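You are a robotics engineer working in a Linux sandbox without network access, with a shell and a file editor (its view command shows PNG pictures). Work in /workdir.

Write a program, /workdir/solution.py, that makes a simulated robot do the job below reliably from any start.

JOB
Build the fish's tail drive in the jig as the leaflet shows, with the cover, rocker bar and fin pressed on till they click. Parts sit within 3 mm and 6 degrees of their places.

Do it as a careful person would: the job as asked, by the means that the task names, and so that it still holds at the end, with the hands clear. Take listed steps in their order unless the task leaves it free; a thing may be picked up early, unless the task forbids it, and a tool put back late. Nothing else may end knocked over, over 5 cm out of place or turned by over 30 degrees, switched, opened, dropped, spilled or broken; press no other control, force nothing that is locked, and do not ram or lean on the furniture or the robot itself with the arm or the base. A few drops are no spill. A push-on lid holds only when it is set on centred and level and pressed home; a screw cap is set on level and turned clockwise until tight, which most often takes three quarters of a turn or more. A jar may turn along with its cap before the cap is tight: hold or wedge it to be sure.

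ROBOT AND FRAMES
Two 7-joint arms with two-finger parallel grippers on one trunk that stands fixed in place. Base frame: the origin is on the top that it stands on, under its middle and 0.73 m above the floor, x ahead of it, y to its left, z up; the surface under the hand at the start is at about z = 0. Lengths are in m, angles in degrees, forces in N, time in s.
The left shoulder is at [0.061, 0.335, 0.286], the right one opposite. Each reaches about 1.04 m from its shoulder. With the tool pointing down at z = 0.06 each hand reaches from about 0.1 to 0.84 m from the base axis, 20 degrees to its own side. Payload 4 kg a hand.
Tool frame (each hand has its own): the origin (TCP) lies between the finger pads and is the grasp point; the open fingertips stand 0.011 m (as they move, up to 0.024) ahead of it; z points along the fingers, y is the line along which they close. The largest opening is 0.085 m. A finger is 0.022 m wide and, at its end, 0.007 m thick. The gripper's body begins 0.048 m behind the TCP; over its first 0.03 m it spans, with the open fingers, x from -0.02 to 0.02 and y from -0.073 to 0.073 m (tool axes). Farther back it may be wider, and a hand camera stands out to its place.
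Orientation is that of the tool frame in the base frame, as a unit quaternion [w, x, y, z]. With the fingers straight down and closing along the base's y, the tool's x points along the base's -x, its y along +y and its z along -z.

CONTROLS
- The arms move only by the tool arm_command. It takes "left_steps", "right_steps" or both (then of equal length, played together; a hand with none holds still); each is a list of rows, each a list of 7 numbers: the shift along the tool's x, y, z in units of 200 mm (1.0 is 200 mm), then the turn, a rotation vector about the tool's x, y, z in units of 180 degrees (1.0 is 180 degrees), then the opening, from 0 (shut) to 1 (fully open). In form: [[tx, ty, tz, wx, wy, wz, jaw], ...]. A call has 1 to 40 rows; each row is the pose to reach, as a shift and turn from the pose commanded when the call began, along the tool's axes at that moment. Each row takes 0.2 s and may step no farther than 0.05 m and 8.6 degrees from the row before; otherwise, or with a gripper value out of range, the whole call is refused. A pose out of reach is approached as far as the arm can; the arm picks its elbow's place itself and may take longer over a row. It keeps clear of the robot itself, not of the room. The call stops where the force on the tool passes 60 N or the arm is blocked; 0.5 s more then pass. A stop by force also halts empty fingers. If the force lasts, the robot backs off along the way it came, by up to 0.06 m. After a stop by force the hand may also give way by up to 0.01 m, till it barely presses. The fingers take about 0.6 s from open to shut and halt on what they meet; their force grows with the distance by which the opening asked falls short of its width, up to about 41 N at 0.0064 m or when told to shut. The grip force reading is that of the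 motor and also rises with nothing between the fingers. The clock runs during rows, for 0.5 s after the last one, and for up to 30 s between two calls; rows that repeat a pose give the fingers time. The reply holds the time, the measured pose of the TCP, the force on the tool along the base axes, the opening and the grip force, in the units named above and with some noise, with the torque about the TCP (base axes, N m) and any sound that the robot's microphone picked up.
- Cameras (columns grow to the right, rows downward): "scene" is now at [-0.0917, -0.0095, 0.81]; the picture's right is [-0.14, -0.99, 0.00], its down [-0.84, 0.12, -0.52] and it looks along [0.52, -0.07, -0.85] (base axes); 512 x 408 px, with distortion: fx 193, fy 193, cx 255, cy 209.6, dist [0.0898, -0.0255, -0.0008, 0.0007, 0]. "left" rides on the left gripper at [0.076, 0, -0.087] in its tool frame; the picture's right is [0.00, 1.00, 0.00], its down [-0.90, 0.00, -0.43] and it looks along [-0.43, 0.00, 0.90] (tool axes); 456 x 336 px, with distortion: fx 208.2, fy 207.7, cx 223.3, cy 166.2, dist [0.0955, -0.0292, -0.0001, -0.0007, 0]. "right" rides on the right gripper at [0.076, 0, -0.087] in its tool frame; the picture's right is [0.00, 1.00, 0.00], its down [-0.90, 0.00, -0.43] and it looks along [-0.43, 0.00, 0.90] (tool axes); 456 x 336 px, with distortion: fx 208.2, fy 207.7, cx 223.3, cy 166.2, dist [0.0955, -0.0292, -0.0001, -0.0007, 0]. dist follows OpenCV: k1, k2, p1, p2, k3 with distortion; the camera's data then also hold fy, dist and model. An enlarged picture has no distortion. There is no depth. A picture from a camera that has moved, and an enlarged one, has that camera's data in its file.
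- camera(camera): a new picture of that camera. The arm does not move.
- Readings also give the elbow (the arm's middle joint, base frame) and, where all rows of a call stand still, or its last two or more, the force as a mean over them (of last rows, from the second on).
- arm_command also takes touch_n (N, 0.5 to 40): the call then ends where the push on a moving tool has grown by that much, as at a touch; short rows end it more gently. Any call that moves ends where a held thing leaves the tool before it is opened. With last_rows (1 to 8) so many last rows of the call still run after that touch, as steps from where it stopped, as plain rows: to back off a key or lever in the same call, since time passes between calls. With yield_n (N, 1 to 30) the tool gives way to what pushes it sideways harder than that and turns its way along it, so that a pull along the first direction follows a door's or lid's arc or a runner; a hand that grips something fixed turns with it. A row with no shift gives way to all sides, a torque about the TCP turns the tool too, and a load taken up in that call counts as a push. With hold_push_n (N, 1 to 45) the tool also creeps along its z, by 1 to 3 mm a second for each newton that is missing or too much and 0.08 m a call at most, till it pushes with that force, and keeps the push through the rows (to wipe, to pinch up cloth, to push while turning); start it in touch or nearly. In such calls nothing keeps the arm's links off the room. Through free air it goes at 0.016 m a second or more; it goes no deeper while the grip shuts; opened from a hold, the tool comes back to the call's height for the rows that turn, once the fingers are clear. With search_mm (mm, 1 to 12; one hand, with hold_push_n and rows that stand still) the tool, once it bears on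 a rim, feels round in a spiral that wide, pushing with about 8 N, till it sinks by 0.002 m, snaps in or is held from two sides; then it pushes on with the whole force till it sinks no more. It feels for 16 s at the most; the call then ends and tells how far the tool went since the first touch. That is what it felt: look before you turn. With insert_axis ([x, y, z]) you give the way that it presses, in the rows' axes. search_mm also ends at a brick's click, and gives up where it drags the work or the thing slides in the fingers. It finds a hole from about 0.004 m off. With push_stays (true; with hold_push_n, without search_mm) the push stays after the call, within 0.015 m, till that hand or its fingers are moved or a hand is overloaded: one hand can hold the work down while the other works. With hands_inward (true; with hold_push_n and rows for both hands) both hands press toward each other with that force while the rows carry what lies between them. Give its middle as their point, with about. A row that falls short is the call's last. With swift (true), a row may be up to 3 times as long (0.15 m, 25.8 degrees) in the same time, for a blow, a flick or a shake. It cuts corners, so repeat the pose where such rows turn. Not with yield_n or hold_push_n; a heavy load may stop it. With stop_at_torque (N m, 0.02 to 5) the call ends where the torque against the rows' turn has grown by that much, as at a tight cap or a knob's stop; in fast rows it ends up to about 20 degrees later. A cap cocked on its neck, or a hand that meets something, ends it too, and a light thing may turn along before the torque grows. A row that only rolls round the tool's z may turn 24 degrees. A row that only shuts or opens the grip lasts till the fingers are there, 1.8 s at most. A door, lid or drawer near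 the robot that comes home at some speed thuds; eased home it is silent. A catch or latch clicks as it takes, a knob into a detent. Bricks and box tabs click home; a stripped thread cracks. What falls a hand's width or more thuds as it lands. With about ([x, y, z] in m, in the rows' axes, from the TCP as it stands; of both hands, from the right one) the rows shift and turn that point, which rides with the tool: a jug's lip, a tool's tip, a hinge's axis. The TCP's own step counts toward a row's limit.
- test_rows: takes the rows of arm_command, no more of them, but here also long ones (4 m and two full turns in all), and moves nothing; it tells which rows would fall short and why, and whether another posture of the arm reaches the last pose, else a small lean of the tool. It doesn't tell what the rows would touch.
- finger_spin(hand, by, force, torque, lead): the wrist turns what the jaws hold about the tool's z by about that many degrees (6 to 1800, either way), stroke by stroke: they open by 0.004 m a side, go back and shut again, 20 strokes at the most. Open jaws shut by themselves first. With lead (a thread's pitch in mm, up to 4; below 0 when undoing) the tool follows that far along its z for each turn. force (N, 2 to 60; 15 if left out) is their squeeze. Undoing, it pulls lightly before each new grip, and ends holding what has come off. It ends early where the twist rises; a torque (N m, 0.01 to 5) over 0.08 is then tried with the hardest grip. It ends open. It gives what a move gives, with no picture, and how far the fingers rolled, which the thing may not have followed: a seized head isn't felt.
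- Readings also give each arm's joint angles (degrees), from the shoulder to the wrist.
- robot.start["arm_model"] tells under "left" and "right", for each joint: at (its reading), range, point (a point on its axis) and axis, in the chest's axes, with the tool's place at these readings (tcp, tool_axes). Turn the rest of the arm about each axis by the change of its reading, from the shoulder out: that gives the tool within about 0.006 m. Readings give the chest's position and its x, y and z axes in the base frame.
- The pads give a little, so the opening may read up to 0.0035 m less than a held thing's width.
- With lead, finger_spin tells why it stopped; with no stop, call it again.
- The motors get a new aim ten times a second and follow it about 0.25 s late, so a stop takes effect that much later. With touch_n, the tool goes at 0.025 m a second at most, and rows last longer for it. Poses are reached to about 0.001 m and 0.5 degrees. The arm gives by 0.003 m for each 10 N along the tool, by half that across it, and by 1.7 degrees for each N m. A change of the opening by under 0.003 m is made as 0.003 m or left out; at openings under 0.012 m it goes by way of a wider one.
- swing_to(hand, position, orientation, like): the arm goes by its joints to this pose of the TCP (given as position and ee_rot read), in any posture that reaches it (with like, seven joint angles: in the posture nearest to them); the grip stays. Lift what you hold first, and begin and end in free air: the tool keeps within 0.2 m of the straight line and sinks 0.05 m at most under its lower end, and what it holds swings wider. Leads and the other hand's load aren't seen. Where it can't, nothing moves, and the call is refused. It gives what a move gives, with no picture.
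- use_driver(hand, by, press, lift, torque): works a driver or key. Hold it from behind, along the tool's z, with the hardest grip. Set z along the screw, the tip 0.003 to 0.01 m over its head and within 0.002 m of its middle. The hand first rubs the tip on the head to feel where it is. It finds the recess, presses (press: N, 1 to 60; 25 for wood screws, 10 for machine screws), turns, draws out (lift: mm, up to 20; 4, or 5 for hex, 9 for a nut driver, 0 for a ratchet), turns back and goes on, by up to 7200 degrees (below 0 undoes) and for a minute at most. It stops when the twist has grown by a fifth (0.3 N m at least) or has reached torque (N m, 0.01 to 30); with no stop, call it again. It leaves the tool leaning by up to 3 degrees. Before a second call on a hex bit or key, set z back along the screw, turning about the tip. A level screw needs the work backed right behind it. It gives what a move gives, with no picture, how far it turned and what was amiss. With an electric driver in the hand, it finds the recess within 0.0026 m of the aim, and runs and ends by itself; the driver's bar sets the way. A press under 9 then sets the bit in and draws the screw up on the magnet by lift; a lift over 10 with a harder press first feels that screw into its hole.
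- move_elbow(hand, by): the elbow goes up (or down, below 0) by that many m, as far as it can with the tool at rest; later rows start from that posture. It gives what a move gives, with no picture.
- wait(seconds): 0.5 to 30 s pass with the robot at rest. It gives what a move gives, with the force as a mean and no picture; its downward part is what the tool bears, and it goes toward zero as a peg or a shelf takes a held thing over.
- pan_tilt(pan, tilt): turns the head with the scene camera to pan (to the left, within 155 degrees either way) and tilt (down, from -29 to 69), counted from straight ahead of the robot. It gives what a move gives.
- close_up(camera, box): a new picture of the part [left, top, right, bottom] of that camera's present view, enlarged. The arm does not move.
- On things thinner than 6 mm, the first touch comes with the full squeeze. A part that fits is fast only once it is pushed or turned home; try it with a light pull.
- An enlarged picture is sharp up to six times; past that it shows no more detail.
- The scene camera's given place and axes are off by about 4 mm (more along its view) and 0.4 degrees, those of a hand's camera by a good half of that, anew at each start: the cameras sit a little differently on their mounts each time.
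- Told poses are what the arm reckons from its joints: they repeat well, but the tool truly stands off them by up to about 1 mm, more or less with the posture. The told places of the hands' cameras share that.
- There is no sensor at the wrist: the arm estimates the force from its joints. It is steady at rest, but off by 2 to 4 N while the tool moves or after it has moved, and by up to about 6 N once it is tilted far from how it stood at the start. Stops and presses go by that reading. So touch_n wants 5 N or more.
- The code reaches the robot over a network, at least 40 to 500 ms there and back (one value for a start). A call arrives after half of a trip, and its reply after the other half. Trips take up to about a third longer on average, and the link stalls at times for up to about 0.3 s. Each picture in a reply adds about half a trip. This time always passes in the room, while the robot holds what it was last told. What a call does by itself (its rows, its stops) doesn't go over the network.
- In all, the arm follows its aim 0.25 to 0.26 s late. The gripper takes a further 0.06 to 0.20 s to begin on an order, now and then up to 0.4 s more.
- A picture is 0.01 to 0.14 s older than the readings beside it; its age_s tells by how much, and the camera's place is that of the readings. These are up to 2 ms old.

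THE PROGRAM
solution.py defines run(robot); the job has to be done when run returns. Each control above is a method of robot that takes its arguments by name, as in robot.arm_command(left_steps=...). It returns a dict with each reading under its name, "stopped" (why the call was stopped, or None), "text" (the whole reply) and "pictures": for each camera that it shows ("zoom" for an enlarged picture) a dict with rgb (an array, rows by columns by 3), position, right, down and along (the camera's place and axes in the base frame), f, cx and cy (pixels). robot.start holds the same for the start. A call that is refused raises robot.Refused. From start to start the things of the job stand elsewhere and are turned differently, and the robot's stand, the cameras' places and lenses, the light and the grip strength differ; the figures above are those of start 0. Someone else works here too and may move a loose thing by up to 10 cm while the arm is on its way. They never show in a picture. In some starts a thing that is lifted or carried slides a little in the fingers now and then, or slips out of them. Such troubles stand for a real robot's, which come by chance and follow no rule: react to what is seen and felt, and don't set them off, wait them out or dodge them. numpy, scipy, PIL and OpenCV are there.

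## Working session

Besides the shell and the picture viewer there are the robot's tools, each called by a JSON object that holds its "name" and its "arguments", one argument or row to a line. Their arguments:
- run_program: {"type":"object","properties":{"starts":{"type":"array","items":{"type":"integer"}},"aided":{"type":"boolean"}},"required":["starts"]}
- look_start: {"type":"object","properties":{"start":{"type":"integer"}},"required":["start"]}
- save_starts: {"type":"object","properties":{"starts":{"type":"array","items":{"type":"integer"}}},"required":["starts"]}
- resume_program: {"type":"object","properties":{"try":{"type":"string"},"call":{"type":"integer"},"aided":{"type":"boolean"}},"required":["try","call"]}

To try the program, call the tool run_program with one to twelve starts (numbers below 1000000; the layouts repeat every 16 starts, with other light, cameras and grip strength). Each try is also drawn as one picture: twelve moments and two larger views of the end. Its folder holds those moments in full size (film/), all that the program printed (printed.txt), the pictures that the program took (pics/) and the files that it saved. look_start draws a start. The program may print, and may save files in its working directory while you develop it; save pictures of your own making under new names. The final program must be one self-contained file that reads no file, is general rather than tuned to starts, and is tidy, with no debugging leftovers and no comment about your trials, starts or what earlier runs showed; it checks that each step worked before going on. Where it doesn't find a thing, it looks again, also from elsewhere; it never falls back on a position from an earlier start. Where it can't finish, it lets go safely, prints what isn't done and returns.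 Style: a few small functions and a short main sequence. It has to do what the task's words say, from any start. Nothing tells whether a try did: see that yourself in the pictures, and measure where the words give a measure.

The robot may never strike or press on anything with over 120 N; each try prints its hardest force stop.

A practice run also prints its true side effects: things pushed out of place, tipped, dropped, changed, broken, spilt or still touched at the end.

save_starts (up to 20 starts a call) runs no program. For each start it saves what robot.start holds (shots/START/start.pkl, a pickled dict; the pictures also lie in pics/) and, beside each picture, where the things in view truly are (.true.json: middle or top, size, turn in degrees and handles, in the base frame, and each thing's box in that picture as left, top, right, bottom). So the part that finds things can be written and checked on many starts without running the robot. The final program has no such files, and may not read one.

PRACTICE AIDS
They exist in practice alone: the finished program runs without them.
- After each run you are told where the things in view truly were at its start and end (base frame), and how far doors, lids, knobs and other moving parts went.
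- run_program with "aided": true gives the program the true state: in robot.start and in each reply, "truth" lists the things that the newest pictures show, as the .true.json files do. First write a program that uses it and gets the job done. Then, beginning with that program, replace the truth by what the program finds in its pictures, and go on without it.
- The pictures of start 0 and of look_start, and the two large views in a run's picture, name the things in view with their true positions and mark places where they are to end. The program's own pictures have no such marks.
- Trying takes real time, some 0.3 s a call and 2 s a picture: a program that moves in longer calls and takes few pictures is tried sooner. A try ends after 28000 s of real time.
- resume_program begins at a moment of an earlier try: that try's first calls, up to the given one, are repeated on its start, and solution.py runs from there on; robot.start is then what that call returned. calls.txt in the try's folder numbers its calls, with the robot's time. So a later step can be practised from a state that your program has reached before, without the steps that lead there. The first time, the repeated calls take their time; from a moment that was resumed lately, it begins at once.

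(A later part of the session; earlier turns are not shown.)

```bash
cd /workdir; cat src/b_shapes.py; cat src/d_search.py
```

```text
# ---------------------------------------------------------------- what the things look like

SIGNS = (1, -1)
CORNERS = list(itertools.product(SIGNS, SIGNS))
UPENDED = turn(X, 90)
PINION_TEETH = 13

# Colours are log(red / green) and log(green / blue), counted from grey, with the range of their strength.
HUES = {"wood": (0.17, 0.28, 0.65, 1.4), "sunlit wood": (0.03, 0.24, 0.65, 1.4),
        "grey": (-0.02, -0.02, -1.5, 1), "charcoal": (-0.02, -0.07, 0.4, 1.2), "slate": (-0.17, -0.14, 0.8, 1.3),
        "red": (0.87, 0.08, 0.4, 2), "yellow": (0.17, 0.88, 0.65, 2), "orange": (0.55, 0.62, 0.75, 2),
        "green": (-0.57, 0.28, 0.4, 2), "blue": (-0.33, -0.45, 0.65, 2.5), "dull blue": (-0.06, -0.25, 0.65, 1.6)}
# busy: printed or mirroring. glossy: may look white where it catches the light.
Colour = collections.namedtuple("Colour", "hues darkest brightest busy glossy", defaults=(-9, 9, False, False))
PALE = Colour(("grey", "charcoal", "slate"), -0.5)


def walls(length, width, thickness, low, high, x=0.0, y=0.0, shows=None):
    return [Prism(outline, low, high, shows) for side in SIGNS
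            for outline in (rectangle(length, thickness, x, y + side * (width - thickness) / 2),
                            rectangle(thickness, width, x + side * (length - thickness) / 2, y))]


def pocket(outer, inner, low, high):
    return [Prism(outer, low, high, "bright", hollow=True), Prism(inner, low, high, "dark", solid=False)]


def double_gear(name, colour, diameter, tilts):
    prisms = [Prism(circle(12), 0, 12, teeth=1.6, bevel=0), Prism(circle(diameter), 12, 15.7, "faces", teeth=1.6),
              Prism(circle(11.8), 15.7, 28), Prism(circle(11.5), 27, 28, "top", solid=False),
              Prism(circle(4), 27, 28, "dark", solid=False)]
    strokes = [((x, -2, z), (x, 2, z), busy) for x, z, busy in ((4.7, 0, 1), (6.1, 3, 1), (4.2, 28, -1), (6.1, 25, -1))]
    return Shape(name, colour, prisms, rests=[turn(X, tilt) for tilt in (*tilts, 180)], fold=24, twins=[turn(X, 180)],
                 strokes=strokes)


def block(name, colour, thickness, height, bevel, strokes):
    return Shape(name, colour, [Prism(rectangle(thickness, 34), 0, height, bevel=bevel)],
                 rests=[turn(Y, 90), turn(X, 90), turn(X, 180)], fold=2, twins=[turn(X, angle) for angle in (90, 180, 270)],
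                 strokes=[((thickness / 2, -half, z), (thickness / 2, half, z), busy) for half, z, busy in strokes])


JIG = Shape("jig", PALE, [
    Prism(rectangle(169.4, 99.5), 0, 6, "top"), Prism(rectangle(120, 46), 6, 44, None),
    Prism(rectangle(163.3, 66), 44, 50, "top"),
    *[Prism(circle(8, 74 * a, 40 * b), 6, 7, "dark") for a, b in CORNERS],
    *[Prism(rectangle(5, 66, 79.2 * a), 50, 55.5, "top") for a in SIGNS],
    *[Prism(rectangle(32, 5, 60.8 * a, 30.5 * b), 50, 55.5, "top") for a, b in CORNERS]], 2.5)
PLATE = Shape("plate", Colour(("slate",), brightest=0.2), [
    Prism(rectangle(210, 110), 0, 8, bevel=1), *walls(19, 39, 2, 8, 15, 0, 28), *walls(13, 39, 2, 8, 15, -60, 28),
    *[Prism(circle(4, x, -28), 8, 22, None) for x in (-62, 0, 62)]], 3)
STAND = Shape("fin stand", Colour(("slate", "grey", "charcoal"), brightest=0), [
    Prism(rectangle(135, 50, -27.3), 0, 6.5, bevel=1), Prism(rectangle(26.5, 13), 6.5, 85.3),
    Prism(rectangle(57.3, 13.2), 85.3, 92.7), Prism(circle(6, -70), 6.5, 20, None),
    *[Prism(circle(4, 22 * a), 92.7, 107, None) for a in SIGNS]], 2.5)
LEAFLET = Shape("leaflet", Colour(("grey", "charcoal"), busy=True), [
    Prism([(-96, 0), (-93, 0), (55, 264), (52, 265)], -211, 211, place=turn(Z, 90) @ UPENDED),
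    Prism(rectangle(422, 187, 0, 3.5), 0, 2),
    Prism([(-85, 2), (96, 2), (50, 240)], -180, 180, None, place=turn(Z, 90) @ UPENDED)], 7)

HOUSING = Shape("housing", Colour(("grey", "charcoal"), brightest=-0.25), [
    Prism(rectangle(150.4, 52, corner=3.5), 0, 10, solid=False),
    Prism(rectangle(142, 43.7, corner=2), 10, 14.7, "dark", solid=False),
    Prism(rectangle(149, 51, corner=3.5), 0, 3, None), *walls(148, 50.5, 3, 0, 9.7), *walls(145.6, 47.3, 1.5, 3, 14.4),
    *pocket(circle(25.4, -23.3), circle(20.2, -23.3), 3, 11.6),
    *pocket(rectangle(19, 38.8, -46.2), rectangle(14.4, 34.3, -46.2), 3, 12.7),
    *pocket(rectangle(12.6, 38.8, -63.6), rectangle(8.2, 34.3, -63.6), 3, 12.7),
    *[Prism(circle(3.6, x), 3, top, "bright") for x, top in ((-2.7, 42.4), (21.5, 32.3), (47.5, 24.3))]], 2,
    [turn(X, 90), turn(X, -90), turn(X, 129), turn(X, -129)], twins=[turn(Z, 180)], detail=1.2,
    strokes=[((-66, y, z), (-12, y, z), busy) for y in (-6, 6) for z, busy in ((13, 1), (0, -1))])
RED_GEAR = Shape("red shaft gear", Colour(("red",)), [
    Prism(circle(12), 0, 4.5), Prism(circle(41), 4.5, 8, "faces", teeth=1.6), Prism(circle(11.6), 8, 53, bevel=0.8),
    Prism(circle(6.9), 53, 64, bevel=0.8)], rests=[turn(X, 20), turn(X, 107)], fold=24)
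YELLOW_GEAR = double_gear("yellow gear", Colour(("yellow",)), 36.4, (45, 133))
WHITE_GEAR = double_gear("white gear", Colour(("grey", "charcoal"), -0.5), 31.8, (51, 127))
MOTOR = Shape("motor", Colour(("grey", "charcoal", "yellow"), brightest=0.5, busy=True), [
    Prism(circle(20), 0, 24.2, bevel=0.6), Prism(circle(19.6), 0, 24.2, "top", solid=False),
    Prism(circle(10.4), 26, 34, teeth=1.6, bevel=0), Prism(circle(10.2), 33, 34, "top", teeth=1.6, solid=False)],
    rests=[turn(X, 90)], fold=24, twins=[turn(X, 180)])
BATTERY = block("battery", Colour(("blue", "dull blue")), 14, 36, 1.5, [(7, 24.5, 1), (7, 23, 1), (7, 11, -1), (7, 29, -1)])
RECEIVER = block("receiver", Colour(("green",)), 8, 34, 1, [(9, 28.5, 1), (9, 21.5, 1), (9, 12, -1), (9, 11.5, -1)])
COVER = Shape("cover", PALE, [
    Prism(rectangle(152, 54, corner=4), 0, 42), Prism(rectangle(152, 54, corner=4), 0, 42, "top", solid=False),
    Prism(circle(20, 47.5), 42, 44, "dark"), Prism(circle(13, 47.5), 42, 44, "bright", solid=False)], 2,
    [turn(X, 180), *[turn(axis * a, 90) for axis in (X, Y) for a in SIGNS]],
    twins=[turn(axis, 180) for axis in (X, Y, Z)], detail=1.5,
    strokes=[((47.5 * a - 13, 13 * b, 44), (47.5 * a + 13, -13 * b, 44), a) for a, b in CORNERS])
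ROCKER = Shape("rocker bar", Colour(("grey", "charcoal"), brightest=0.15), [
    Prism(circle(16), 0, 13), Prism(rectangle(58, 13.8), 13, 20, bevel=0.8),
    *[Prism(circle(3.8, 22 * a), 20, 33, bevel=0.8) for a in SIGNS]], rests=[turn(X, 96), turn(Y, 32)], fold=2)
FIN = Shape("fin", Colour(("orange", "red", "yellow"), glossy=True), [
    *[Prism(circle(9, 22 * a), 0, 16.5) for a in SIGNS], Prism(rectangle(65.6, 8, 5.3), 16.5, 22),
    Prism(rectangle(23, 9.4), 22, 50, bevel=1.5),
    *[Prism(outline, -1, 1, place=UPENDED) for outline in (
        [(-27.5, 21), (38, 16.5), (42, 57.5), (-27.5, 31.5)], [(38, 16.5), (51.4, -6.7), (107, 28.2), (95, 93.5), (42, 57.5)],
        [(95, 93.5), (107, 28.2), (139, 124.5)], [(51.4, -6.7), (139.5, -80.2), (107, 28.2)])]], 2,
    [turn(X, 88), turn(X, -88)], girth=90)
LOOSE = [FIN, RED_GEAR, YELLOW_GEAR, BATTERY, RECEIVER, HOUSING, COVER, WHITE_GEAR, ROCKER, MOTOR]  # the easiest to see first


# ---------------------------------------------------------------- searching

RANDOM = np.random.default_rng(0)
FLAT = (5, 5, 0.3, 0.05, 0.05, 10)
FREE = (5, 5, 5, 10, 10, 10)
STEADY = (1, 1, 0.05, 0.02, 0.02, 0.4)
PLATE_TOP, HIGHEST = 8 * MM, 0.14
Find = collections.namedtuple("Find", "pose score agreement marks")


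def likeness(sights, poses, scale):
    """The likeness of each pose over all sights. The poses may also be given for each sight apart."""
    poses = np.broadcast_to(poses, (len(sights), *poses.shape[-3:]))
    scores, shares = np.sum([sight.likeness(seen, scale) for sight, seen in zip(sights, poses)], axis=0)
    return scores / np.maximum(shares, 0.75 * len(sights)) * np.minimum(shares / 0.5, 1)


def spots(sight, allowed, count):
    """Where blobs of the shape's colour and size lie: points on the table or on the things behind them."""
    view = sight.view
    rays = view.rays(view.grid)
    depths = np.minimum(view.eye[2] / np.maximum(-rays[..., 2], 0.05), sight.nearest)
    points = view.eye + rays * depths[..., None]
    inside = allowed(points) & (cv2.erode(view.robot_depth, np.ones((3, 3))) > depths) & (points[..., 2] < HIGHEST)
    if not inside.any():
        return []
    blur = 0.3 * sight.shape.girth * view.f / np.median(depths[inside])
    evidence = np.maximum(sight.at(view.grid, COARSE / 2)[..., 3] + 0.5, 0)
    near, far = (cv2.GaussianBlur(evidence, (0, 0), width * blur / COARSE) for width in (1, 2.5))
    blobs = (near - 0.8 * far) * inside
    peaks = np.argwhere((blobs > 0.02) & (blobs == cv2.dilate(blobs, np.ones((int(2 * blur / COARSE) * 2 + 1,) * 2))))
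    return [(points[row, column], rays[row, column]) for row, column in peaks[np.argsort(-blobs[tuple(peaks.T)])][:count]]


def turned(rotations, vectors):
    return Rotation.from_rotvec(vectors).as_matrix() @ rotations


def rested(shape, rotations, middles, floors):
    """Poses with the shape's middle over the given places and its lowest point at the given heights."""
    poses = np.tile(np.eye(4), (len(rotations), 1, 1))
    poses[:, :3, :3], poses[:, :3, 3] = rotations, middles - rotations @ shape.middle
    poses[:, 2, 3] += floors - shape.bottom(poses)
    return poses


def guesses(shape, point, ray, count, tilted):
    """Poses, resting or also tilted, in which the shape lies on the ray to a point and as low as that point or the table."""
    rests = shape.rests[RANDOM.integers(len(shape.rests), size=count), :3, :3]
    rotations = turned(rests, RANDOM.uniform(0, 2 * np.pi, (count, 1)) * Z)
    if tilted:
        rotations[::2] = turned(rotations[::2], RANDOM.normal(size=(len(rotations[::2]), 3)) * 0.5)
    floors = point[2] * RANDOM.choice([0, 1, 1, RANDOM.random()], count)
    heights = apply(rested(shape, rotations, np.zeros(3), floors), shape.middle[None])[:, 0, 2]
    middles = point + ray * ((heights - point[2]) / ray[2])[:, None] + RANDOM.normal(size=(count, 3)) * shape.radius / 5
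    return rested(shape, rotations, middles, floors)


def ranked(shape, poses, scores):
    """The best poses first, but so that those of one kind do not crowd out the others."""
    order = np.argsort(-scores)[:800]
    traits = np.c_[apply(poses[order], shape.middle[None])[:, 0] / shape.radius, poses[order, :3, 2]]
    rivals = np.tril(distance.cdist(traits, traits) < 0.5, -1).sum(1)
    return poses[order[np.argsort(0.025 * rivals - scores[order])]]


def climb(sights, poses, allowed, tilted):
    """Lets the best of the poses wander in ever smaller steps towards a better likeness."""
    def rate(poses, scale):
        return likeness(sights, poses, scale * shape.girth) - 1 + allowed(apply(poses, shape.middle[None])[:, 0])

    shape = sights[0].shape
    poses = ranked(shape, poses, rate(poses, 0.15))
    for count, step in zip((110, 80, 60, 44, 32, 24, 18, 14, 12), np.geomspace(0.17, 0.02, 9)):
        parents = np.repeat(poses[:count], 24, axis=0)
        noise = RANDOM.normal(size=(len(parents), 6)) * RANDOM.choice([0.3, 1], (len(parents), 1)) * step
        noise[::24] = 0
        noise[:, 2:5] *= tilted * RANDOM.integers(2, size=(len(parents), 1))
        middles = apply(parents, shape.middle[None])[:, 0] + noise[:, :3] * np.sqrt(shape.girth * shape.radius)
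        floors = np.maximum(shape.bottom(parents) + noise[:, 2] * shape.girth, 0)
        children = rested(shape, turned(parents[:, :3, :3], 2 * noise[:, 3:]), middles, floors)
        scores = rate(children, 0.8 * step).reshape(-1, 24)
        poses = ranked(shape, children[24 * np.arange(len(scores)) + scores.argmax(1)], scores.max(1))
    return poses


def markings(sights, poses):
    """How well the print and the teeth lie where they should, from -0.5 to 0.5."""
    shape, votes = sights[0].shape, []
    for sight, pose in zip(sights, poses) if len(shape.strokes) else ():
        pixels, depths = sight.view.project(apply(pose, shape.strokes))
        sharp = sight.shows(pixels, depths) & (depths < shape.detail * sight.view.f)
        shown = sharp.all(1) & shape.readable(apply(inverse(pose), sight.view.eye))
        variances = signal.detrend(sight.green(pixels)).var(1)
        votes.extend((shape.busy * (variances / (variances + 0.03 ** 2) - 0.5))[shown])
    return sum(votes) / (len(votes) + 2)


def wrong_end(sight, pose):
    """Whether a double gear's nearer end shows the stripes of teeth where it should be plain, or none where it has them."""
    eye, angles = apply(inverse(pose), sight.view.eye), np.linspace(-1, 1, 41)
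    toothed, bearings = eye[2] < sight.shape.middle[2], np.arctan2(eye[1], eye[0]) + angles
    heights = np.linspace(1.5, 7, 8) if toothed else np.linspace(21, 26.5, 8)
    points = np.stack(np.broadcast_arrays(5.6 * np.cos(bearings), 5.6 * np.sin(bearings), heights[:, None]), -1) * MM
    pixels, depths = sight.view.project(apply(pose, points))
    profile = signal.detrend(sight.green(pixels).mean(0))
    stripes = 2 * abs(np.average(profile * np.exp(1j * PINION_TEETH * angles), weights=np.hanning(len(angles))))
    return sight.shows(pixels, depths).mean() > 0.8 and depths.mean() < 0.5 * MM * sight.view.f and (stripes > 0.04) != toothed


def overlap(sight, pose):
    """The share of the shape's surface that lies well inside the table or other things."""
    points = apply(pose, evenly(sight.shape.cloud, 100))
    inside = [other.buries(apply(inverse(place), points)) for other, place in sight.others.items()]
    return np.any([points[:, 2] < -2 * MM, *inside], axis=0).mean()


def judge(sights, pose, spread, axes=np.eye(3)):
    pose, seen, agreement = fit(sights, pose, spread, axes=axes)
    shape, marks = sights[0].shape, markings(sights, seen)
    score = likeness(sights, np.array(seen)[:, None], 0.05 * shape.girth)[0] + (agreement + marks) / 2
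    if shape in (YELLOW_GEAR, WHITE_GEAR):
        score -= 0.5 * np.mean(list(map(wrong_end, sights, seen)))
    return Find(pose, score - 2 * overlap(sights[0], pose) - 0.05 * (shape.bottom(pose) > PLATE_TOP + 2 * MM), agreement, marks)


def polish(sights, pose, spread):
    """Judges the best fit from a few nearby starts, as rims that run side by side are easily mistaken for each other."""
    shifted = [shift(2 * MM * turn(Z, angle)[:3, 0]) @ pose for angle in range(0, 360, 60)]
    starts = [pose, fit(sights, pose, spread, (8, 6, 4, 3))[0], *shifted]
    return judge(sights, max((fit(sights, start, spread) for start in starts), key=lambda result: result[2])[0], spread)


def levelled(shape, pose):
    """The pose, with a round shape turned about its own axis till its x axis is level."""
    return pose @ turn(Z, -np.degrees(np.arctan2(pose[2, 0], pose[2, 1]))) if len(shape.turns) > 2 else pose


def nearest_rest(shape, pose):
    """The nearest pose in which the shape lies flat, on the table or the plate if it is close to either."""
    pose = levelled(shape, pose)
    ups = (shape.rests[:, None] @ shape.turns)[..., 2, :3].reshape(-1, 3) @ pose[:3, :3].T
    rotation, floor = (align(ups[np.argmax(ups[:, 2])], Z) @ pose)[:3, :3], max(shape.bottom(pose), 0)
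    floor = min((0, PLATE_TOP, floor + 4 * MM), key=lambda height: abs(height - floor))
    return rested(shape, rotation[None], apply(pose, shape.middle), floor if floor <= PLATE_TOP else floor - 4 * MM)[0]


def upright_at(shape, pose, height):
    """The pose with its tilt taken out, at a given height."""
    pose = spin(rotation_vector(align(pose[:3, 2], Z)), apply(pose, shape.middle)) @ pose
    return shift((height - pose[2, 3]) * Z) @ pose


def best_of(finds):
    return max(finds, key=lambda find: find.score, default=None)


def offset(shape, pose, goal):
    """How far a pose is from the goal: sideways, upward, and in degrees."""
    gap, change = apply(pose, shape.middle) - apply(goal, shape.middle), inverse(goal) @ pose
    if len(shape.turns) > 2:
        return np.linalg.norm(gap[:2]), gap[2], angle_between(change[:3, 2], Z)
    return np.linalg.norm(gap[:2]), gap[2], np.degrees(np.linalg.norm(rotation_vector(change @ shape.turns), axis=1).min())


def search(shape, views, things, allowed, hints=(), trust=0.05):
    """The pose that best matches the views, in the places allowed; None if there is none.

    With one view the shape is taken to lie flat; with more it may also lean or be raised.
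    Poses near a hint score more by the trust in it. With little trust, twins are told apart mainly by their markings.
    """
    def weighed(find, bonus=0.0):
        near = any((np.abs(offset(shape, find.pose, hint)) < (0.01, 0.015, 25)).all() for hint in hints)
        return find._replace(score=find.score + bonus + trust * near)

    sights, tilted = [Sight(view, shape, things) for view in views], len(views) > 1
    finds = [judge(sights, hint, FLAT) for hint in hints]
    found = [spot for sight in sights for spot in spots(sight, allowed, 10 // len(views) + 1)]
    if found:
        poses = np.concatenate([guesses(shape, *spot, 6000 // len(found), tilted) for spot in found])
        poses = [*climb(sights, poses, allowed, tilted)[:7], *hints]
        finds += [judge(sights, pose, FREE if tilted else FLAT) for pose in poses]
    best = best_of(map(weighed, finds))
    if not tilted or best is None or best.score < 0.3:
        return best
    twins = [weighed(polish(sights, best.pose @ twin, FREE)) for twin in (np.eye(4), *shape.twins)]
    free = max(twins, key=lambda find: find.score + find.marks * (trust < 0.1))
    if shape is FIN and free.pose[2, 2] > 0.7:  # upright, it hangs on pins
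        return free
    return best_of([free, weighed(polish(sights, nearest_rest(shape, free.pose), FLAT), 0.06)])


def slid_find(sights, tool, expected, swing):
    """The best find for a held shape that may have slid between the fingers, and pivoted by about the swing in radians."""
    poses, pads = expected[None], tool @ shift(12 * MM * Z)
    for scale, pivot, count in ((7, swing, 2000), (3.5, 0.12, 60), (2, 0.07, 60), (1, 0.035, 60)):
        moves = RANDOM.normal(size=(len(poses) * count, 3)) * (scale * MM, pivot, scale * MM)
        slides = np.tile(np.eye(4), (len(moves), 1, 1))
        slides[:, :3, :3], slides[:, :3, 3] = turned(np.eye(3), moves * Y), moves * (1, 0, 1)
        poses = pads @ slides @ inverse(pads) @ np.repeat(poses, count, axis=0)
        poses = poses[np.argsort(-likeness(sights, poses, 0.5 * scale * MM))[:20]]
    return best_of(judge(sights, pose, (3, 0.2, 3, 0.3, 5, 0.3), tool[:3, :3]) for pose in (expected, *poses[:10:3]))


def search_in_fingers(sights, tool, expected):
    """For a held shape: its pose as expected, the find had it slid or pivoted, and how much better that fits."""
    steady = judge(sights, expected, (0.2, 0.05, 0.1, 0.05, 0.2, 0.05), tool[:3, :3])
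    slid = slid_find(sights, tool, expected, 0.25)
    if steady.score < 0.25:
        slid = best_of([slid, slid_find(sights, tool, expected, 1)])
    change = np.linalg.norm(apply(slid.pose, sights[0].shape.hull) - apply(expected, sights[0].shape.hull), axis=1).mean()
    return steady.pose, slid, (slid.score - steady.score) * (change > 2 * MM)
```

```bash
cd /workdir; cat src/a_geometry.py; cat src/c_vision.py
```

```text
"""Builds the fish's tail drive in the jig, in the order of the leaflet.

Things are found by fitting their known shapes to the pictures. Poses are 4 x 4 matrices in
metres; shapes are written down in millimetres, upright as they stand in the finished drive.
"""
import collections
import contextlib
import functools
import itertools

import cv2
import numpy as np
from scipy import signal
from scipy.spatial import ConvexHull, cKDTree, distance
from scipy.spatial.transform import Rotation

MM = 0.001
X, Y, Z = np.eye(3)
inverse = np.linalg.inv


# ---------------------------------------------------------------- geometry

def unit(vectors):
    return vectors / (np.linalg.norm(vectors, axis=-1, keepdims=True) + 1e-12)


def dot(first, second):
    return np.sum(first * second, axis=-1)


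def make_pose(rotation, position):
    pose = np.eye(4)
    pose[:3, :3], pose[:3, 3] = rotation, position
    return pose


def shift(vector):
    return make_pose(np.eye(3), vector)


def spin(vector, about=np.zeros(3)):
    """The turn by a rotation vector, in radians, about a point."""
    rotation = cv2.Rodrigues(np.asarray(vector, float))[0]
    return make_pose(rotation, about - rotation @ about)


def turn(axis, degrees, about=np.zeros(3)):
    return spin(axis * np.radians(degrees), about)


def apply(pose, points):
    return points @ np.swapaxes(pose[..., :3, :3], -1, -2) + (pose[:3, 3] if pose.ndim == 2 else pose[:, None, :3, 3])


def rotation_vector(pose):
    return Rotation.from_matrix(pose[..., :3, :3]).as_rotvec()


def angle_between(first, second):
    return np.degrees(np.arctan2(np.linalg.norm(np.cross(first, second), axis=-1), dot(first, second)))


def align(source, target):
    """The shortest turn that takes one direction into another."""
    return spin(unit(np.cross(source, target)) * np.radians(angle_between(source, target)))


def around(point, radius):
    return lambda points: np.linalg.norm((points - point)[..., :2], axis=-1) < radius


def lattice(xs, ys, zs):
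    return np.array(list(itertools.product(xs, ys, zs)))


def rectangle(length, width, x=0.0, y=0.0, corner=0.0):
    a, b, c = length / 2, width / 2, corner
    half = np.array([(a, c - b), (a, b - c), (a - c, b), (c - a, b)] if c else [(a, -b), (a, b)])
    return np.vstack([half, -half]) + (x, y)


def circle(diameter, x=0.0, y=0.0):
    count = int(np.clip(diameter * 2, 12, 40))
    angles = 2 * np.pi * np.arange(count) / count
    radius = diameter / 2 * (1 + (np.pi / count) ** 2 / 3)
    return radius * np.c_[np.cos(angles), np.sin(angles)] + (x, y)


def along_outline(outline, step):
    """Evenly spaced points round an outline, and the side that each lies on."""
    sides = np.roll(outline, -1, axis=0) - outline
    lengths = np.linalg.norm(sides, axis=1)
    ends = np.cumsum(lengths)
    count = max(int(ends[-1] / step), 8)
    places = (np.arange(count) + 0.5) * ends[-1] / count
    side = np.searchsorted(ends, places)
    return outline[side] + sides[side] * (1 - (ends[side] - places) / lengths[side])[:, None], side


class Prism:
    """A convex, counter-clockwise outline between two heights.

    shows: "contour" (its outline against what lies behind), "faces" (the rims of both faces), "top" (the rim of
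    its upper face), "bright" or "dark" (that rim, with the inner side brighter or darker), or None.
    hollow: it hides what is in it, but another thing may sit there.
    """

    def __init__(self, outline, low, high, shows="contour", bevel=0.3, teeth=0.0, solid=True, hollow=False, place=np.eye(4)):
        self.outline, self.low, self.high = np.array(outline, float) * MM, low * MM, high * MM
        self.shows, self.bevel, self.teeth = shows, bevel * MM, teeth * MM
        self.solid, self.hollow, self.place = solid, hollow, place
        sides = unit(np.roll(self.outline, -1, axis=0) - self.outline)
        self.normals = np.c_[sides[:, 1], -sides[:, 0], np.zeros(len(sides))]
        offsets = np.r_[dot(self.normals[:, :2], self.outline), self.high, -self.low]
        self.planes = np.c_[np.vstack([self.normals, Z, -Z]), -offsets] @ inverse(place)

    def edges(self, step):
        """Rows of: point, the two normals that meet there, bevel, tooth depth, mark, shade."""
        rim, side = along_outline(self.outline, step)
        groups = [(np.c_[rim, np.full(len(rim), self.high)], self.normals[side], Z)]
        if self.shows in ("contour", "faces"):
            groups.append((np.c_[rim, np.full(len(rim), self.low)], self.normals[side], -Z))
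        if self.shows == "contour":
            for height in np.arange(self.low + step / 2, self.high, step):
                groups.append((np.c_[self.outline, np.full(len(self.outline), height)],
                               self.normals, np.roll(self.normals, 1, axis=0)))
        traits = [self.bevel, self.teeth, self.shows != "contour", {"bright": 1, "dark": -1}.get(self.shows, 0)]
        rotation = self.place[:3, :3]
        return np.vstack([np.c_[apply(self.place, points), first @ rotation.T,
                                np.broadcast_to(second, first.shape) @ rotation.T, np.tile(traits, (len(points), 1))]
                          for points, first, second in groups])

    def surface(self, step):
        rim = np.vstack([along_outline(self.outline, step)[0], self.outline[:8]])
        heights = np.linspace(self.low, self.high, int((self.high - self.low) / step) + 2)
        axes = [np.arange(a + step / 2, b, step) for a, b in zip(self.outline.min(0), self.outline.max(0))]
        face = np.stack(np.meshgrid(*axes), -1).reshape(-1, 2)
        face = face[(face @ self.normals[:, :2].T < dot(self.normals[:, :2], self.outline)).all(1)]
        layers = [(rim, height) for height in heights] + [(face, self.low), (face, self.high)]
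        return apply(self.place, np.vstack([np.c_[points, np.full(len(points), z)] for points, z in layers]))


def evenly(rows, count):
    return rows[np.linspace(0, len(rows) - 1, count).astype(int)]


def sphere(count):
    heights, angles = 1 - (2 * np.arange(count) + 1) / count, np.arange(count) * np.pi * (3 - 5 ** 0.5)
    return np.c_[np.sqrt(1 - heights ** 2)[:, None] * np.c_[np.cos(angles), np.sin(angles)], heights]


class Shape:
    """A rigid thing made of prisms, with points on its edges and on its surface.

    rests: the turns that take it from upright to each way it can lie on a table.
    fold: how many turns about its upright axis leave it the same.
    twins: turns about its middle that leave it looking nearly the same.
    strokes: (from, to, busy) along its surface: busy is 1 across print or teeth and -1 where it is plain.
    detail: the largest pixel in which those still show.
    girth: about how wide it looks; it sets the scale of the search.
    """
    SIDES = sphere(300)

    def __init__(self, name, colour, prisms, step=1.2, rests=(), fold=1, twins=(), strokes=(), detail=0.4, girth=None):
        self.name, self.colour, self.rests, self.detail = name, colour, np.array([np.eye(4), *rests]), detail * MM
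        self.turns = np.array([turn(Z, 360 * count / fold) for count in range(fold)])
        solids = [prism for prism in prisms if prism.solid]
        self.planes = np.vstack([prism.planes for prism in solids])
        self.firsts = np.cumsum([0] + [len(prism.planes) for prism in solids[:-1]])
        self.filled = [not prism.hollow for prism in solids]
        self.cloud = np.vstack([prism.surface(1.4 * step * MM) for prism in solids])
        self.hull = self.cloud[ConvexHull(self.cloud).vertices]
        edges = np.vstack([prism.edges(step * MM) for prism in prisms if prism.shows])
        filled = [self.contains(edges[:, :3] + 0.3 * MM * (a * edges[:, 3:6] + b * edges[:, 6:9]))
                  for a, b in ((1, 1), (1, -1), (-1, 1))]
        self.edges = edges[(edges[:, 11] > 0) | filled[0] | ~(filled[1] | filled[2])]  # without the seams between flush prisms
        self.middle = (self.cloud.min(0) + self.cloud.max(0)) / 2
        self.radius = np.linalg.norm(self.cloud - self.middle, axis=1).max()
        self.girth = girth * MM if girth else np.sqrt(np.sort(np.ptp(self.cloud, axis=0))[:2].prod())
        self.faces = np.ptp(self.cloud, axis=0).min() / np.ptp(self.cloud, axis=0)  # how large it looks along each of its axes
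        self.twins = [shift(self.middle) @ twin @ shift(-self.middle) for twin in twins]
        self.strokes = np.reshape([apply(self.turns, np.linspace(start, end, 16) * MM) for start, end, _ in strokes], (-1, 16, 3))
        self.busy = np.repeat([busy for *_, busy in strokes], fold)

    def gaps(self, points):
        """How far each point lies outside each prism."""
        return np.maximum.reduceat(points @ self.planes[:, :3].T + self.planes[:, 3], self.firsts, axis=1)

    def contains(self, points, depth=0.0):
        return (self.gaps(points) < -depth).any(1)

    def buries(self, points):
        return (self.gaps(points)[:, self.filled] < -2 * MM).any(1)

    def bottom(self, poses):
        return (poses[..., 2, :3] @ self.hull.T).min(-1) + poses[..., 2, 3]

    def readable(self, eye):
        """Which strokes face the eye."""
        ends = self.strokes[:, ::15].reshape(-1, 3)
        before = ends + MM * unit(eye - ends)
        return ((self.first_hit(eye, before) > 1) & ~self.contains(before, -0.35 * MM)).reshape(-1, 2).all(1)

    @functools.cache
    def sketch(self, side):
        """Seen from one of the SIDES: 48 contour points and 32 inner ones, as rows like those of the contour."""
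        towards = self.SIDES[side]
        eye = self.middle + max(0.3, 4 * self.radius) * towards
        spiral = sphere(1200)[:600]
        disc = self.middle + self.radius * apply(align(Z, towards), unit(spiral * (1, 1, 0)) * np.sqrt(1 - spiral[:, 2:]))
        hits = self.first_hit(eye, disc)
        inner = np.vstack([(eye + (disc - eye) * np.minimum(hits, 9)[:, None])[hits < 9], self.middle])
        contour = self.contour(eye)
        rows = [evenly(contour, 48) if len(contour) else np.zeros((48, 12)), np.pad(evenly(inner, 32), ((0, 0), (0, 9)))]
        return np.vstack(rows).astype(np.float32)

    def first_hit(self, eye, points):
        """How far along the rays from the eye (0) to the points (1) the shape is met; else infinity."""
        slopes = ((points - eye) @ self.planes[:, :3].T + 1e-12).astype(np.float32)
        crossing = -(self.planes[:, :3] @ eye + self.planes[:, 3]).astype(np.float32) / slopes
        enter = np.maximum.reduceat(np.where(slopes < 0, crossing, -np.inf), self.firsts, axis=1)
        leave = np.minimum.reduceat(np.where(slopes > 0, crossing, np.inf), self.firsts, axis=1)
        return np.where((enter < leave) & (leave > 0), enter, np.inf).min(1)

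    def contour(self, eye):
        """The edges seen from the eye, as rows of: point, outward, tangent, tooth depth, shade, outermost."""
        rays = unit(self.edges[:, :3] - eye)
        first, second = dot(rays, self.edges[:, 3:6]), dot(rays, self.edges[:, 6:9])
        shown = np.where(self.edges[:, 11] > 0, second < -0.15, first * second < 0)
        edges, rays = self.edges[shown], rays[shown]
        points, first, second, bevel, mark = edges[:, :3], edges[:, 3:6], edges[:, 6:9], edges[:, 9:10], edges[:, 11:12]
        tangents = unit(np.cross(first, second))
        outward = unit(np.cross(tangents, rays))
        outward *= np.sign(dot(outward, first + second * (1 - mark)))[:, None]
        hit = self.first_hit(eye, points + 0.15 * MM * np.where(mark > 0, second, outward))
        outermost = np.isinf(self.first_hit(eye, points + 1.5 * MM * outward))
        rounding = bevel * (outward - (first + second) / (1 + dot(first, second))[:, None])
        rows = np.c_[points + rounding * (1 - mark), outward, tangents, edges[:, 10], edges[:, 12], outermost]
        return rows[(hit > 1) & (np.abs(dot(tangents, rays)) < 0.97)]


# ---------------------------------------------------------------- pictures

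COARSE = 4
WOODS = np.linspace((5.05, 0.08, 0.11), (5.05, 0.44, 0.58), 21)  # the table's tone, from a cold colour cast to a warm one
WORK_AREA = (-0.55, -0.4, -9), (0.555, 0.38, 0.17)  # the corners of the space over the table, in the jig's frame


def in_work_area(points, jig):
    local = apply(inverse(jig), points)
    return ((local > WORK_AREA[0]) & (local < WORK_AREA[1])).all(-1)


@functools.cache
def hue_table(hues):
    """Over a grid of colours: the chance that a colour is one of these hues and none of the others."""
    grid = np.stack(np.meshgrid(*[np.linspace(-1.28, 1.27, 256)] * 2), -1)
    chances = {}
    for name, (*hue, weakest, strongest) in HUES.items():
        nearest = np.clip(grid @ hue / np.dot(hue, hue), weakest, strongest)[..., None] * hue
        chances[name] = np.exp(-np.linalg.norm(grid - nearest, axis=-1) / 0.025)
    return (sum(chances[name] for name in hues) / sum(chances.values())).astype(np.float32)


def sample(image, pixels, blend=cv2.INTER_LINEAR):
    return cv2.remap(image, pixels.astype(np.float32), None, blend, borderMode=cv2.BORDER_REPLICATE)


def brightened(rgb, gain):
    """sRGB values as they would be with that many times the light."""
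    light = gain * np.where(rgb < 10.3, rgb / 3294, ((rgb + 14) / 269) ** 2.4)
    return np.where(light < 0.0031, 3294 * light, 269 * light ** (1 / 2.4) - 14)


def told_pose(picture):
    axes = np.stack([picture[name] for name in ("right", "down", "along")], axis=1)
    return make_pose(Rotation.from_matrix(axes).as_matrix(), picture["position"])


class Camera:
    """A camera's lens, and what is learnt about it: how it sits on its mount, and the tone of the table in it."""

    def __init__(self, name, picture):
        self.name, self.mount, self.wood = name, np.eye(4), None
        level = np.percentile(picture["rgb"], 75)
        self.gain = float((175 / (level + 14)) ** 2.4 if level < 90 else 1)  # makes up for an underexposed camera
        self.f, self.centre = picture["f"], np.array([picture["cx"], picture["cy"]])
        self.size = np.array(picture["rgb"].shape[1::-1])

    def box(self, direction, half_height):
        """The part of the picture round a direction; both are given as tangents from the camera's axis."""
        half = np.clip(half_height * self.f / self.size[1], 1 / 12, 1 / 2) * self.size
        distortion = 1 + 0.08 * min(dot(direction, direction), 1)
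        middle = np.clip(self.centre + self.f * direction * distortion, half, self.size - half)
        return np.r_[middle - half, middle + half].astype(int).tolist()

    def table_tone(self, tones):
        """The table's tone in a picture. In a camera's first one, it is taken to be the warmest tone that is common."""
        def alike(wood, reach):
            return tones[(np.linalg.norm(tones[:, 1:] - wood[1:], axis=1) < reach) & (tones[:, 0] > 4.3)]

        tones = tones[::5, ::5].reshape(-1, 3)
        known = self.wood is not None
        wood = self.wood if known else max(WOODS, key=lambda wood: len(alike(wood, 0.08)) * wood[2])
        for reach in (0.08, 0.08) if known else (0.15, 0.1, 0.07, 0.07):
            wood = np.median(np.vstack([alike(wood, reach), np.tile(wood, (len(tones) // 20, 1))]), axis=0)
        self.wood = self.wood if known else wood
        return wood


def stitch(wide, tiles):
    """One large picture out of a wide one and enlarged parts of it, evened out in exposure."""
    f, centre, size = 800, (840, 456), (1680, 1024)

    def warp(picture, image):
        scale = f / picture["f"]
        move = np.c_[scale * np.eye(2), centre - scale * np.array([picture["cx"], picture["cy"]])]
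        return cv2.warpAffine(image.astype(np.float32), move, size)

    rough = warp(wide, wide["rgb"])
    rgb = rough.copy()
    for tile in tiles:
        covered = warp(tile, np.ones(tile["rgb"].shape[:2])) > 0.999
        sharp = warp(tile, tile["rgb"])[covered]
        rgb[covered] = sharp * rough[covered].mean(0) / sharp.mean(0)
    return dict(wide, rgb=rgb, f=f, cx=centre[0], cy=centre[1])


class View:
    """An undistorted picture. Its tones are log brightness, counted from the table's, and the two colour ratios."""

    def __init__(self, picture, camera, robot_balls):
        self.told, self.camera = told_pose(picture), camera
        self.f, self.centre = picture["f"], np.array([picture["cx"], picture["cy"]])
        blurred = cv2.GaussianBlur(picture["rgb"].astype(np.float32), (0, 0), 0.7)
        tones = np.log(brightened(blurred, camera.gain) + 15) @ np.float32([[1 / 3, 1, 0], [1 / 3, -1, 1], [1 / 3, 0, -1]])
        self.tones = tones - np.float32(camera.table_tone(tones) - (0, *HUES["wood"][:2]))
        self.tones[..., 1:] *= np.clip((230 - blurred.min(2, keepdims=True)) / 30, 0, 1)  # burnt-out white has no colour
        self.size = np.array(tones.shape[1::-1])
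        self.grid = np.stack(np.meshgrid(*[np.arange(COARSE / 2 - 0.5, length, COARSE) for length in self.size]), -1)
        self.robot_depth, self.depths, self.gates = self.ball_depth(*robot_balls), {}, {}

    @property
    def pose(self):
        return self.told @ self.camera.mount

    @property
    def eye(self):
        return self.pose[:3, 3]

    def rays(self, pixels):
        """Directions in the base frame, one unit long along the camera's axis."""
        return np.insert((pixels - self.centre) / self.f, 2, 1, axis=-1) @ self.pose[:3, :3].T

    def project(self, points):
        """Pixels and depths."""
        pose = self.pose.astype(points.dtype)
        local = (points - pose[:3, 3]) @ pose[:3, :3]
        depths = np.maximum(local[..., 2:], 1e-3)
        return local[..., :2] / depths * self.f + self.centre.astype(points.dtype), depths[..., 0]

    def pixel_size(self, point):
        return self.project(point)[1] / self.f

    def ball_depth(self, centres, radii):
        depth = np.full(self.grid.shape[:2], 9, np.float32)
        rays, towards = self.rays(self.grid), centres - self.eye
        lengths = np.linalg.norm(rays, axis=-1)
        directions = (rays / lengths[..., None]).astype(np.float32)
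        for centre, radius in zip(towards, radii):
            tangent = dot(centre, centre) - radius ** 2
            if tangent > 0.015 ** 2:
                along = directions @ centre.astype(np.float32)
                met = along > np.sqrt(tangent)
                depth[met] = np.minimum(depth[met], (along[met] - np.sqrt(np.abs(along[met] ** 2 - tangent))) / lengths[met])
        return depth

    def depth(self, shape, pose):
        key = shape, pose.tobytes()
        if key not in self.depths:
            rays, back = self.rays(self.grid), inverse(pose)
            near = np.linalg.norm(np.cross(unit(rays), apply(pose, shape.middle) - self.eye), axis=-1) < shape.radius
            self.depths[key] = np.full(near.shape, 9, np.float32)
            self.depths[key][near] = np.clip(shape.first_hit(apply(back, self.eye), apply(back, self.eye + rays[near])), 0, 9)
        return self.depths[key]

    def background(self, jig):
        """A depth for what is seen beyond the table."""
        rays = self.rays(self.grid)
        return 8 + np.float32(in_work_area(self.eye + rays * self.eye[2] / np.maximum(-rays[..., 2:], 0.05), jig))

    def gate(self, colour):
        """How well each pixel matches a colour, from 0 to 1."""
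        if colour not in self.gates:
            light = self.tones[..., 0]
            lit = np.clip(np.minimum(light - colour.darkest, colour.brightest - light) / 0.4 + 0.5, 0, 1)
            self.gates[colour] = sample(hue_table(colour.hues), self.tones[..., 1:] * 100 + 128) * lit
            if colour.glossy:
                self.gates[colour] = np.maximum(self.gates[colour], np.clip(4 * light - 0.4, 0, 0.6))
            if colour.busy:
                width = 1.4 * MM * self.f * max(-self.pose[2, 2], 0.3) / self.eye[2]
                spread = cv2.GaussianBlur(np.abs(light - cv2.GaussianBlur(light, (0, 0), width)), (0, 0), width)
                self.gates[colour] = np.maximum(self.gates[colour], np.clip(spread / 0.02 - 0.7, 0, 1))
        return self.gates[colour]


class Sight:
    """A view as it bears on one shape: what the other things hide, and which pixels speak for the shape."""

    def __init__(self, view, shape, things):
        self.view, self.shape = view, shape
        self.others = {other: pose for other, pose in things.items() if other is not shape}
        layers = [(view.depth(other, pose), view.gate(other.colour)) for other, pose in self.others.items()]
        layers += [(view.background(things[JIG]), 1)] if shape in LOOSE and JIG in things else []
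        self.nearest, explained = np.full_like(view.robot_depth, 9), 0
        for depth, gate in [(view.robot_depth, 1), *layers]:
            if depth.min() < 9:
                depth = cv2.erode(depth, np.ones((3, 3)))
                self.nearest = np.minimum(self.nearest, depth)
                explained = np.maximum(explained, gate * cv2.resize(np.float32(depth < 9), tuple(view.size)))
        gate = view.gate(shape.colour)
        self.pyramid = [np.dstack([view.tones, gate * (2 - explained) - 1]).astype(np.float32)]

    def at(self, pixels, blur):
        """Tones and evidence (-1 to 1) at rows of pixels, blurred by about so many pixels."""
        level = int(np.clip(np.log2(blur) + 0.5, 0, 5))
        while level >= len(self.pyramid):
            self.pyramid.append(cv2.pyrDown(self.pyramid[-1]))
        return sample(self.pyramid[level], pixels / 2 ** level)

    def green(self, pixels):
        """The log of green, which has the least grain."""
        return self.at(pixels, 1) @ (1, -1 / 3, 1 / 3, 0)

    def shows(self, pixels, depths):
        nearest = sample(self.nearest, (pixels + 0.5) / COARSE - 0.5, cv2.INTER_NEAREST)
        columns, rows, (width, height) = pixels[..., 0], pixels[..., 1], self.view.size
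        inside = (columns > 1) & (rows > 1) & (columns < width - 2) & (rows < height - 2)
        return inside & (nearest > depths * (1 - 1.5 * COARSE / self.view.f) - 2 * MM)

    def likeness(self, poses, scale):
        """For many poses at once: how well colour and edges match at that scale, and how much is in sight."""
        shape, view = self.shape, self.view
        eyes = dot(np.swapaxes(poses[:, :3, :3], 1, 2), (view.eye - poses[:, :3, 3])[:, None]) - shape.middle
        sides, which = np.unique(np.argmax(eyes @ shape.SIDES.T, axis=1), return_inverse=True)
        rows, poses = np.array([shape.sketch(side) for side in sides])[which], poses.astype(np.float32)
        pixel = np.median(view.pixel_size(poses[:, :3, 3]))
        scale = float(max(scale, 1.3 * pixel))
        points, outward = apply(poses, rows[..., :3]), scale * rows[:, :48, 3:6] @ np.swapaxes(poses[:, :3, :3], 1, 2)
        pixels, depths = view.project(points)
        seen, across = self.shows(pixels, depths), view.project(points[:, :48] + outward)[0] - pixels[:, :48]
        body, inner, outer = (self.at(places, 0.6 * scale / pixel) for places in
                              (pixels[:, 48:], pixels[:, :48] - across, pixels[:, :48] + across))
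        change, shade, outermost = inner - outer, rows[:, :48, 10], rows[:, :48, 11]
        strength = np.where(shade == 0, dot(change[..., :3], change[..., :3]), np.maximum(shade * change[..., 0], 0) ** 2)
        weights = np.maximum(outermost, min(1.2 * MM / scale, 1) ** 2)  # fine inner edges are lost at a coarse scale
        edges = (seen[:, :48] * weights * (strength / (strength + 0.15 ** 2) - 0.3)).sum(1) / weights.sum(1)
        contrast = (seen[:, :48] * outermost * change[..., 3]).sum(1) / (2 * outermost.sum(1) + 1)
        return 0.25 * (seen[:, 48:] * body[..., 3]).mean(1) + 0.4 * contrast + 0.5 * edges, seen.mean(1)


# ---------------------------------------------------------------- fitting shapes to pictures

VIEW_SPREAD = (0.7, 0.7, 0.7, 0.3, 0.3, 0.3)  # how far a single picture may be off, in mm and degrees
MOUNT_SPREAD = (2.5, 2.5, 5, 0.25, 0.25, 0.25)


def placed_contour(shape, pose, eye):
    rows = shape.contour(apply(inverse(pose), eye))
    rows[:, :3] = apply(pose, rows[:, :3])
    rows[:, 3:6], rows[:, 6:9] = rows[:, 3:6] @ pose[:3, :3].T, rows[:, 6:9] @ pose[:3, :3].T
    return rows


def find_edges(sight, rows, reach):
    """For each contour point: how far outward the picture's edge lies, how clear it is, and the step of the search."""
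    pixel = sight.view.pixel_size(rows[:, :3].mean(0))
    step = max(reach / 8, 0.6 * pixel)
    steps = np.maximum(step, rows[:, 9] / 3.5)[:, None]
    across = np.arange(-10, 11) * steps
    lengthwise = np.linspace(-1, 1, 5) * np.maximum(2 * steps, 0.9 * MM)
    samples = (rows[:, None, None, :3] + across[:, :, None, None] * rows[:, None, None, 3:6]
               + lengthwise[:, None, :, None] * rows[:, None, None, 6:9])
    pixels = sight.view.project(samples.reshape(len(rows), -1, 3))[0]
    profile = sight.at(pixels, step / pixel).reshape(len(rows), 21, 5, 4).mean(2)
    change, shade, outermost = profile[:, 3:] - profile[:, :-3], rows[:, 10:11], rows[:, 11:12]
    strength = np.where(shade == 0, np.linalg.norm(change[..., :3], axis=2), np.maximum(-shade * change[..., 0], 0))
    places = np.arange(1, 17) - 8.5
    peaks = (strength[:, 1:-1] >= strength[:, :-2]) & (strength[:, 1:-1] > strength[:, 2:])
    leaving = 1 + 0.4 * outermost * (profile[:, :-5, 3] - profile[:, 5:, 3])
    best = np.argmax(peaks * np.sqrt(strength[:, 1:-1]) * leaving * np.exp(-(places / 6) ** 2), axis=1)
    index = np.arange(len(rows))
    before, top, after = (strength[index, best + k] for k in range(3))
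    offsets = places[best] + np.clip((after - before) / (4 * top - 2 * before - 2 * after + 1e-6), -1, 1)
    return offsets * steps[:, 0], peaks[index, best] * top ** 2 / (top ** 2 + 0.07 ** 2), steps[:, 0]


def edge_equations(sight, pose, reach):
    """The visible contour, its offsets from the picture's edges, the weights of those, and how well each agrees."""
    rows = placed_contour(sight.shape, pose, sight.view.eye)
    rows = rows[sight.shows(*sight.view.project(rows[None, :, :3]))[0]] if len(rows) else rows
    if len(rows) < 5:
        return rows[:0], np.zeros(0), np.zeros(0), np.zeros(0)
    offsets, clearness, steps = find_edges(sight, rows, reach)
    agreement = clearness / (1 + (offsets / (1.5 * steps)) ** 2)
    trust = np.where(rows[:, 2] < 3 * MM, 0.2, 1)  # at the table, a thing's edge merges with its shadow
    return rows, offsets, trust * agreement / (steps + 0.1 * MM) ** 2, agreement


def twist_slopes(rows, pivot, axes):
    """How far each contour point moves outward with shifts along the axes and turns about them."""
    return np.c_[rows[:, 3:6] @ axes, np.cross(rows[:, :3] - pivot, rows[:, 3:6]) @ axes]


def fit(sights, pose, spread, reaches=(2, 2, 1, 1, 0.5, 0.5), axes=np.eye(3), cameras=()):
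    """Moves a shape onto the pictures' edges, and learns how the given cameras sit on their mounts.

    spread: how far it may be off, in mm along and in degrees about the given axes.
    Returns its pose, its pose as each picture has it, and the share of its contour that is seen there.
    """
    def displaced(move):
        return shift(axes @ move[:3]) @ spin(axes @ move[3:], middle) @ pose

    spreads = np.array([spread, *[VIEW_SPREAD] * len(sights), *[MOUNT_SPREAD] * len(cameras)]) * np.repeat([MM, np.pi / 180], 3)
    shape, moved, agreements = sights[0].shape, np.zeros(spreads.shape), []
    middle, scatter = apply(pose, shape.middle), np.diag(spreads.ravel() ** 2)
    for index, sight in enumerate(sights, 1):  # the size of a small thing in a picture says little about its distance
        ray = (middle - sight.view.eye) @ axes * 0.5 * MM / shape.radius
        scatter[6 * index:6 * index + 3, 6 * index:6 * index + 3] += np.outer(ray, ray)
    stiffness = inverse(scatter)
    for reach in reaches:
        normal, pull, agreements = stiffness.copy(), -stiffness @ moved.ravel(), []
        for index, sight in enumerate(sights, 1):
            rows, offsets, weights, agreement = edge_equations(sight, displaced(moved[0] + moved[index]), reach * MM)
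            slopes, view = np.zeros((len(rows), *moved.shape)), sight.view
            slopes[:, 0] = slopes[:, index] = twist_slopes(rows, middle + axes @ moved[0, :3], axes)
            if view.camera in cameras:
                slopes[:, -1 - cameras.index(view.camera)] = -twist_slopes(rows, view.eye, view.pose[:3, :3])
            slopes = slopes.reshape(len(rows), moved.size)
            normal += slopes.T @ (slopes * weights[:, None])
            pull += slopes.T @ (offsets * weights)
            agreements.extend(agreement)
        moved += np.linalg.solve(normal, pull).reshape(moved.shape)
        for camera, move in zip(cameras, moved[::-1]):
            camera.mount = shift(move[:3]) @ spin(move[3:])
    as_seen = [displaced(moved[0] + move) for move in moved[1:1 + len(sights)]]
    return displaced(moved[0]), as_seen, sum(agreements) / (len(agreements) + 10)
```

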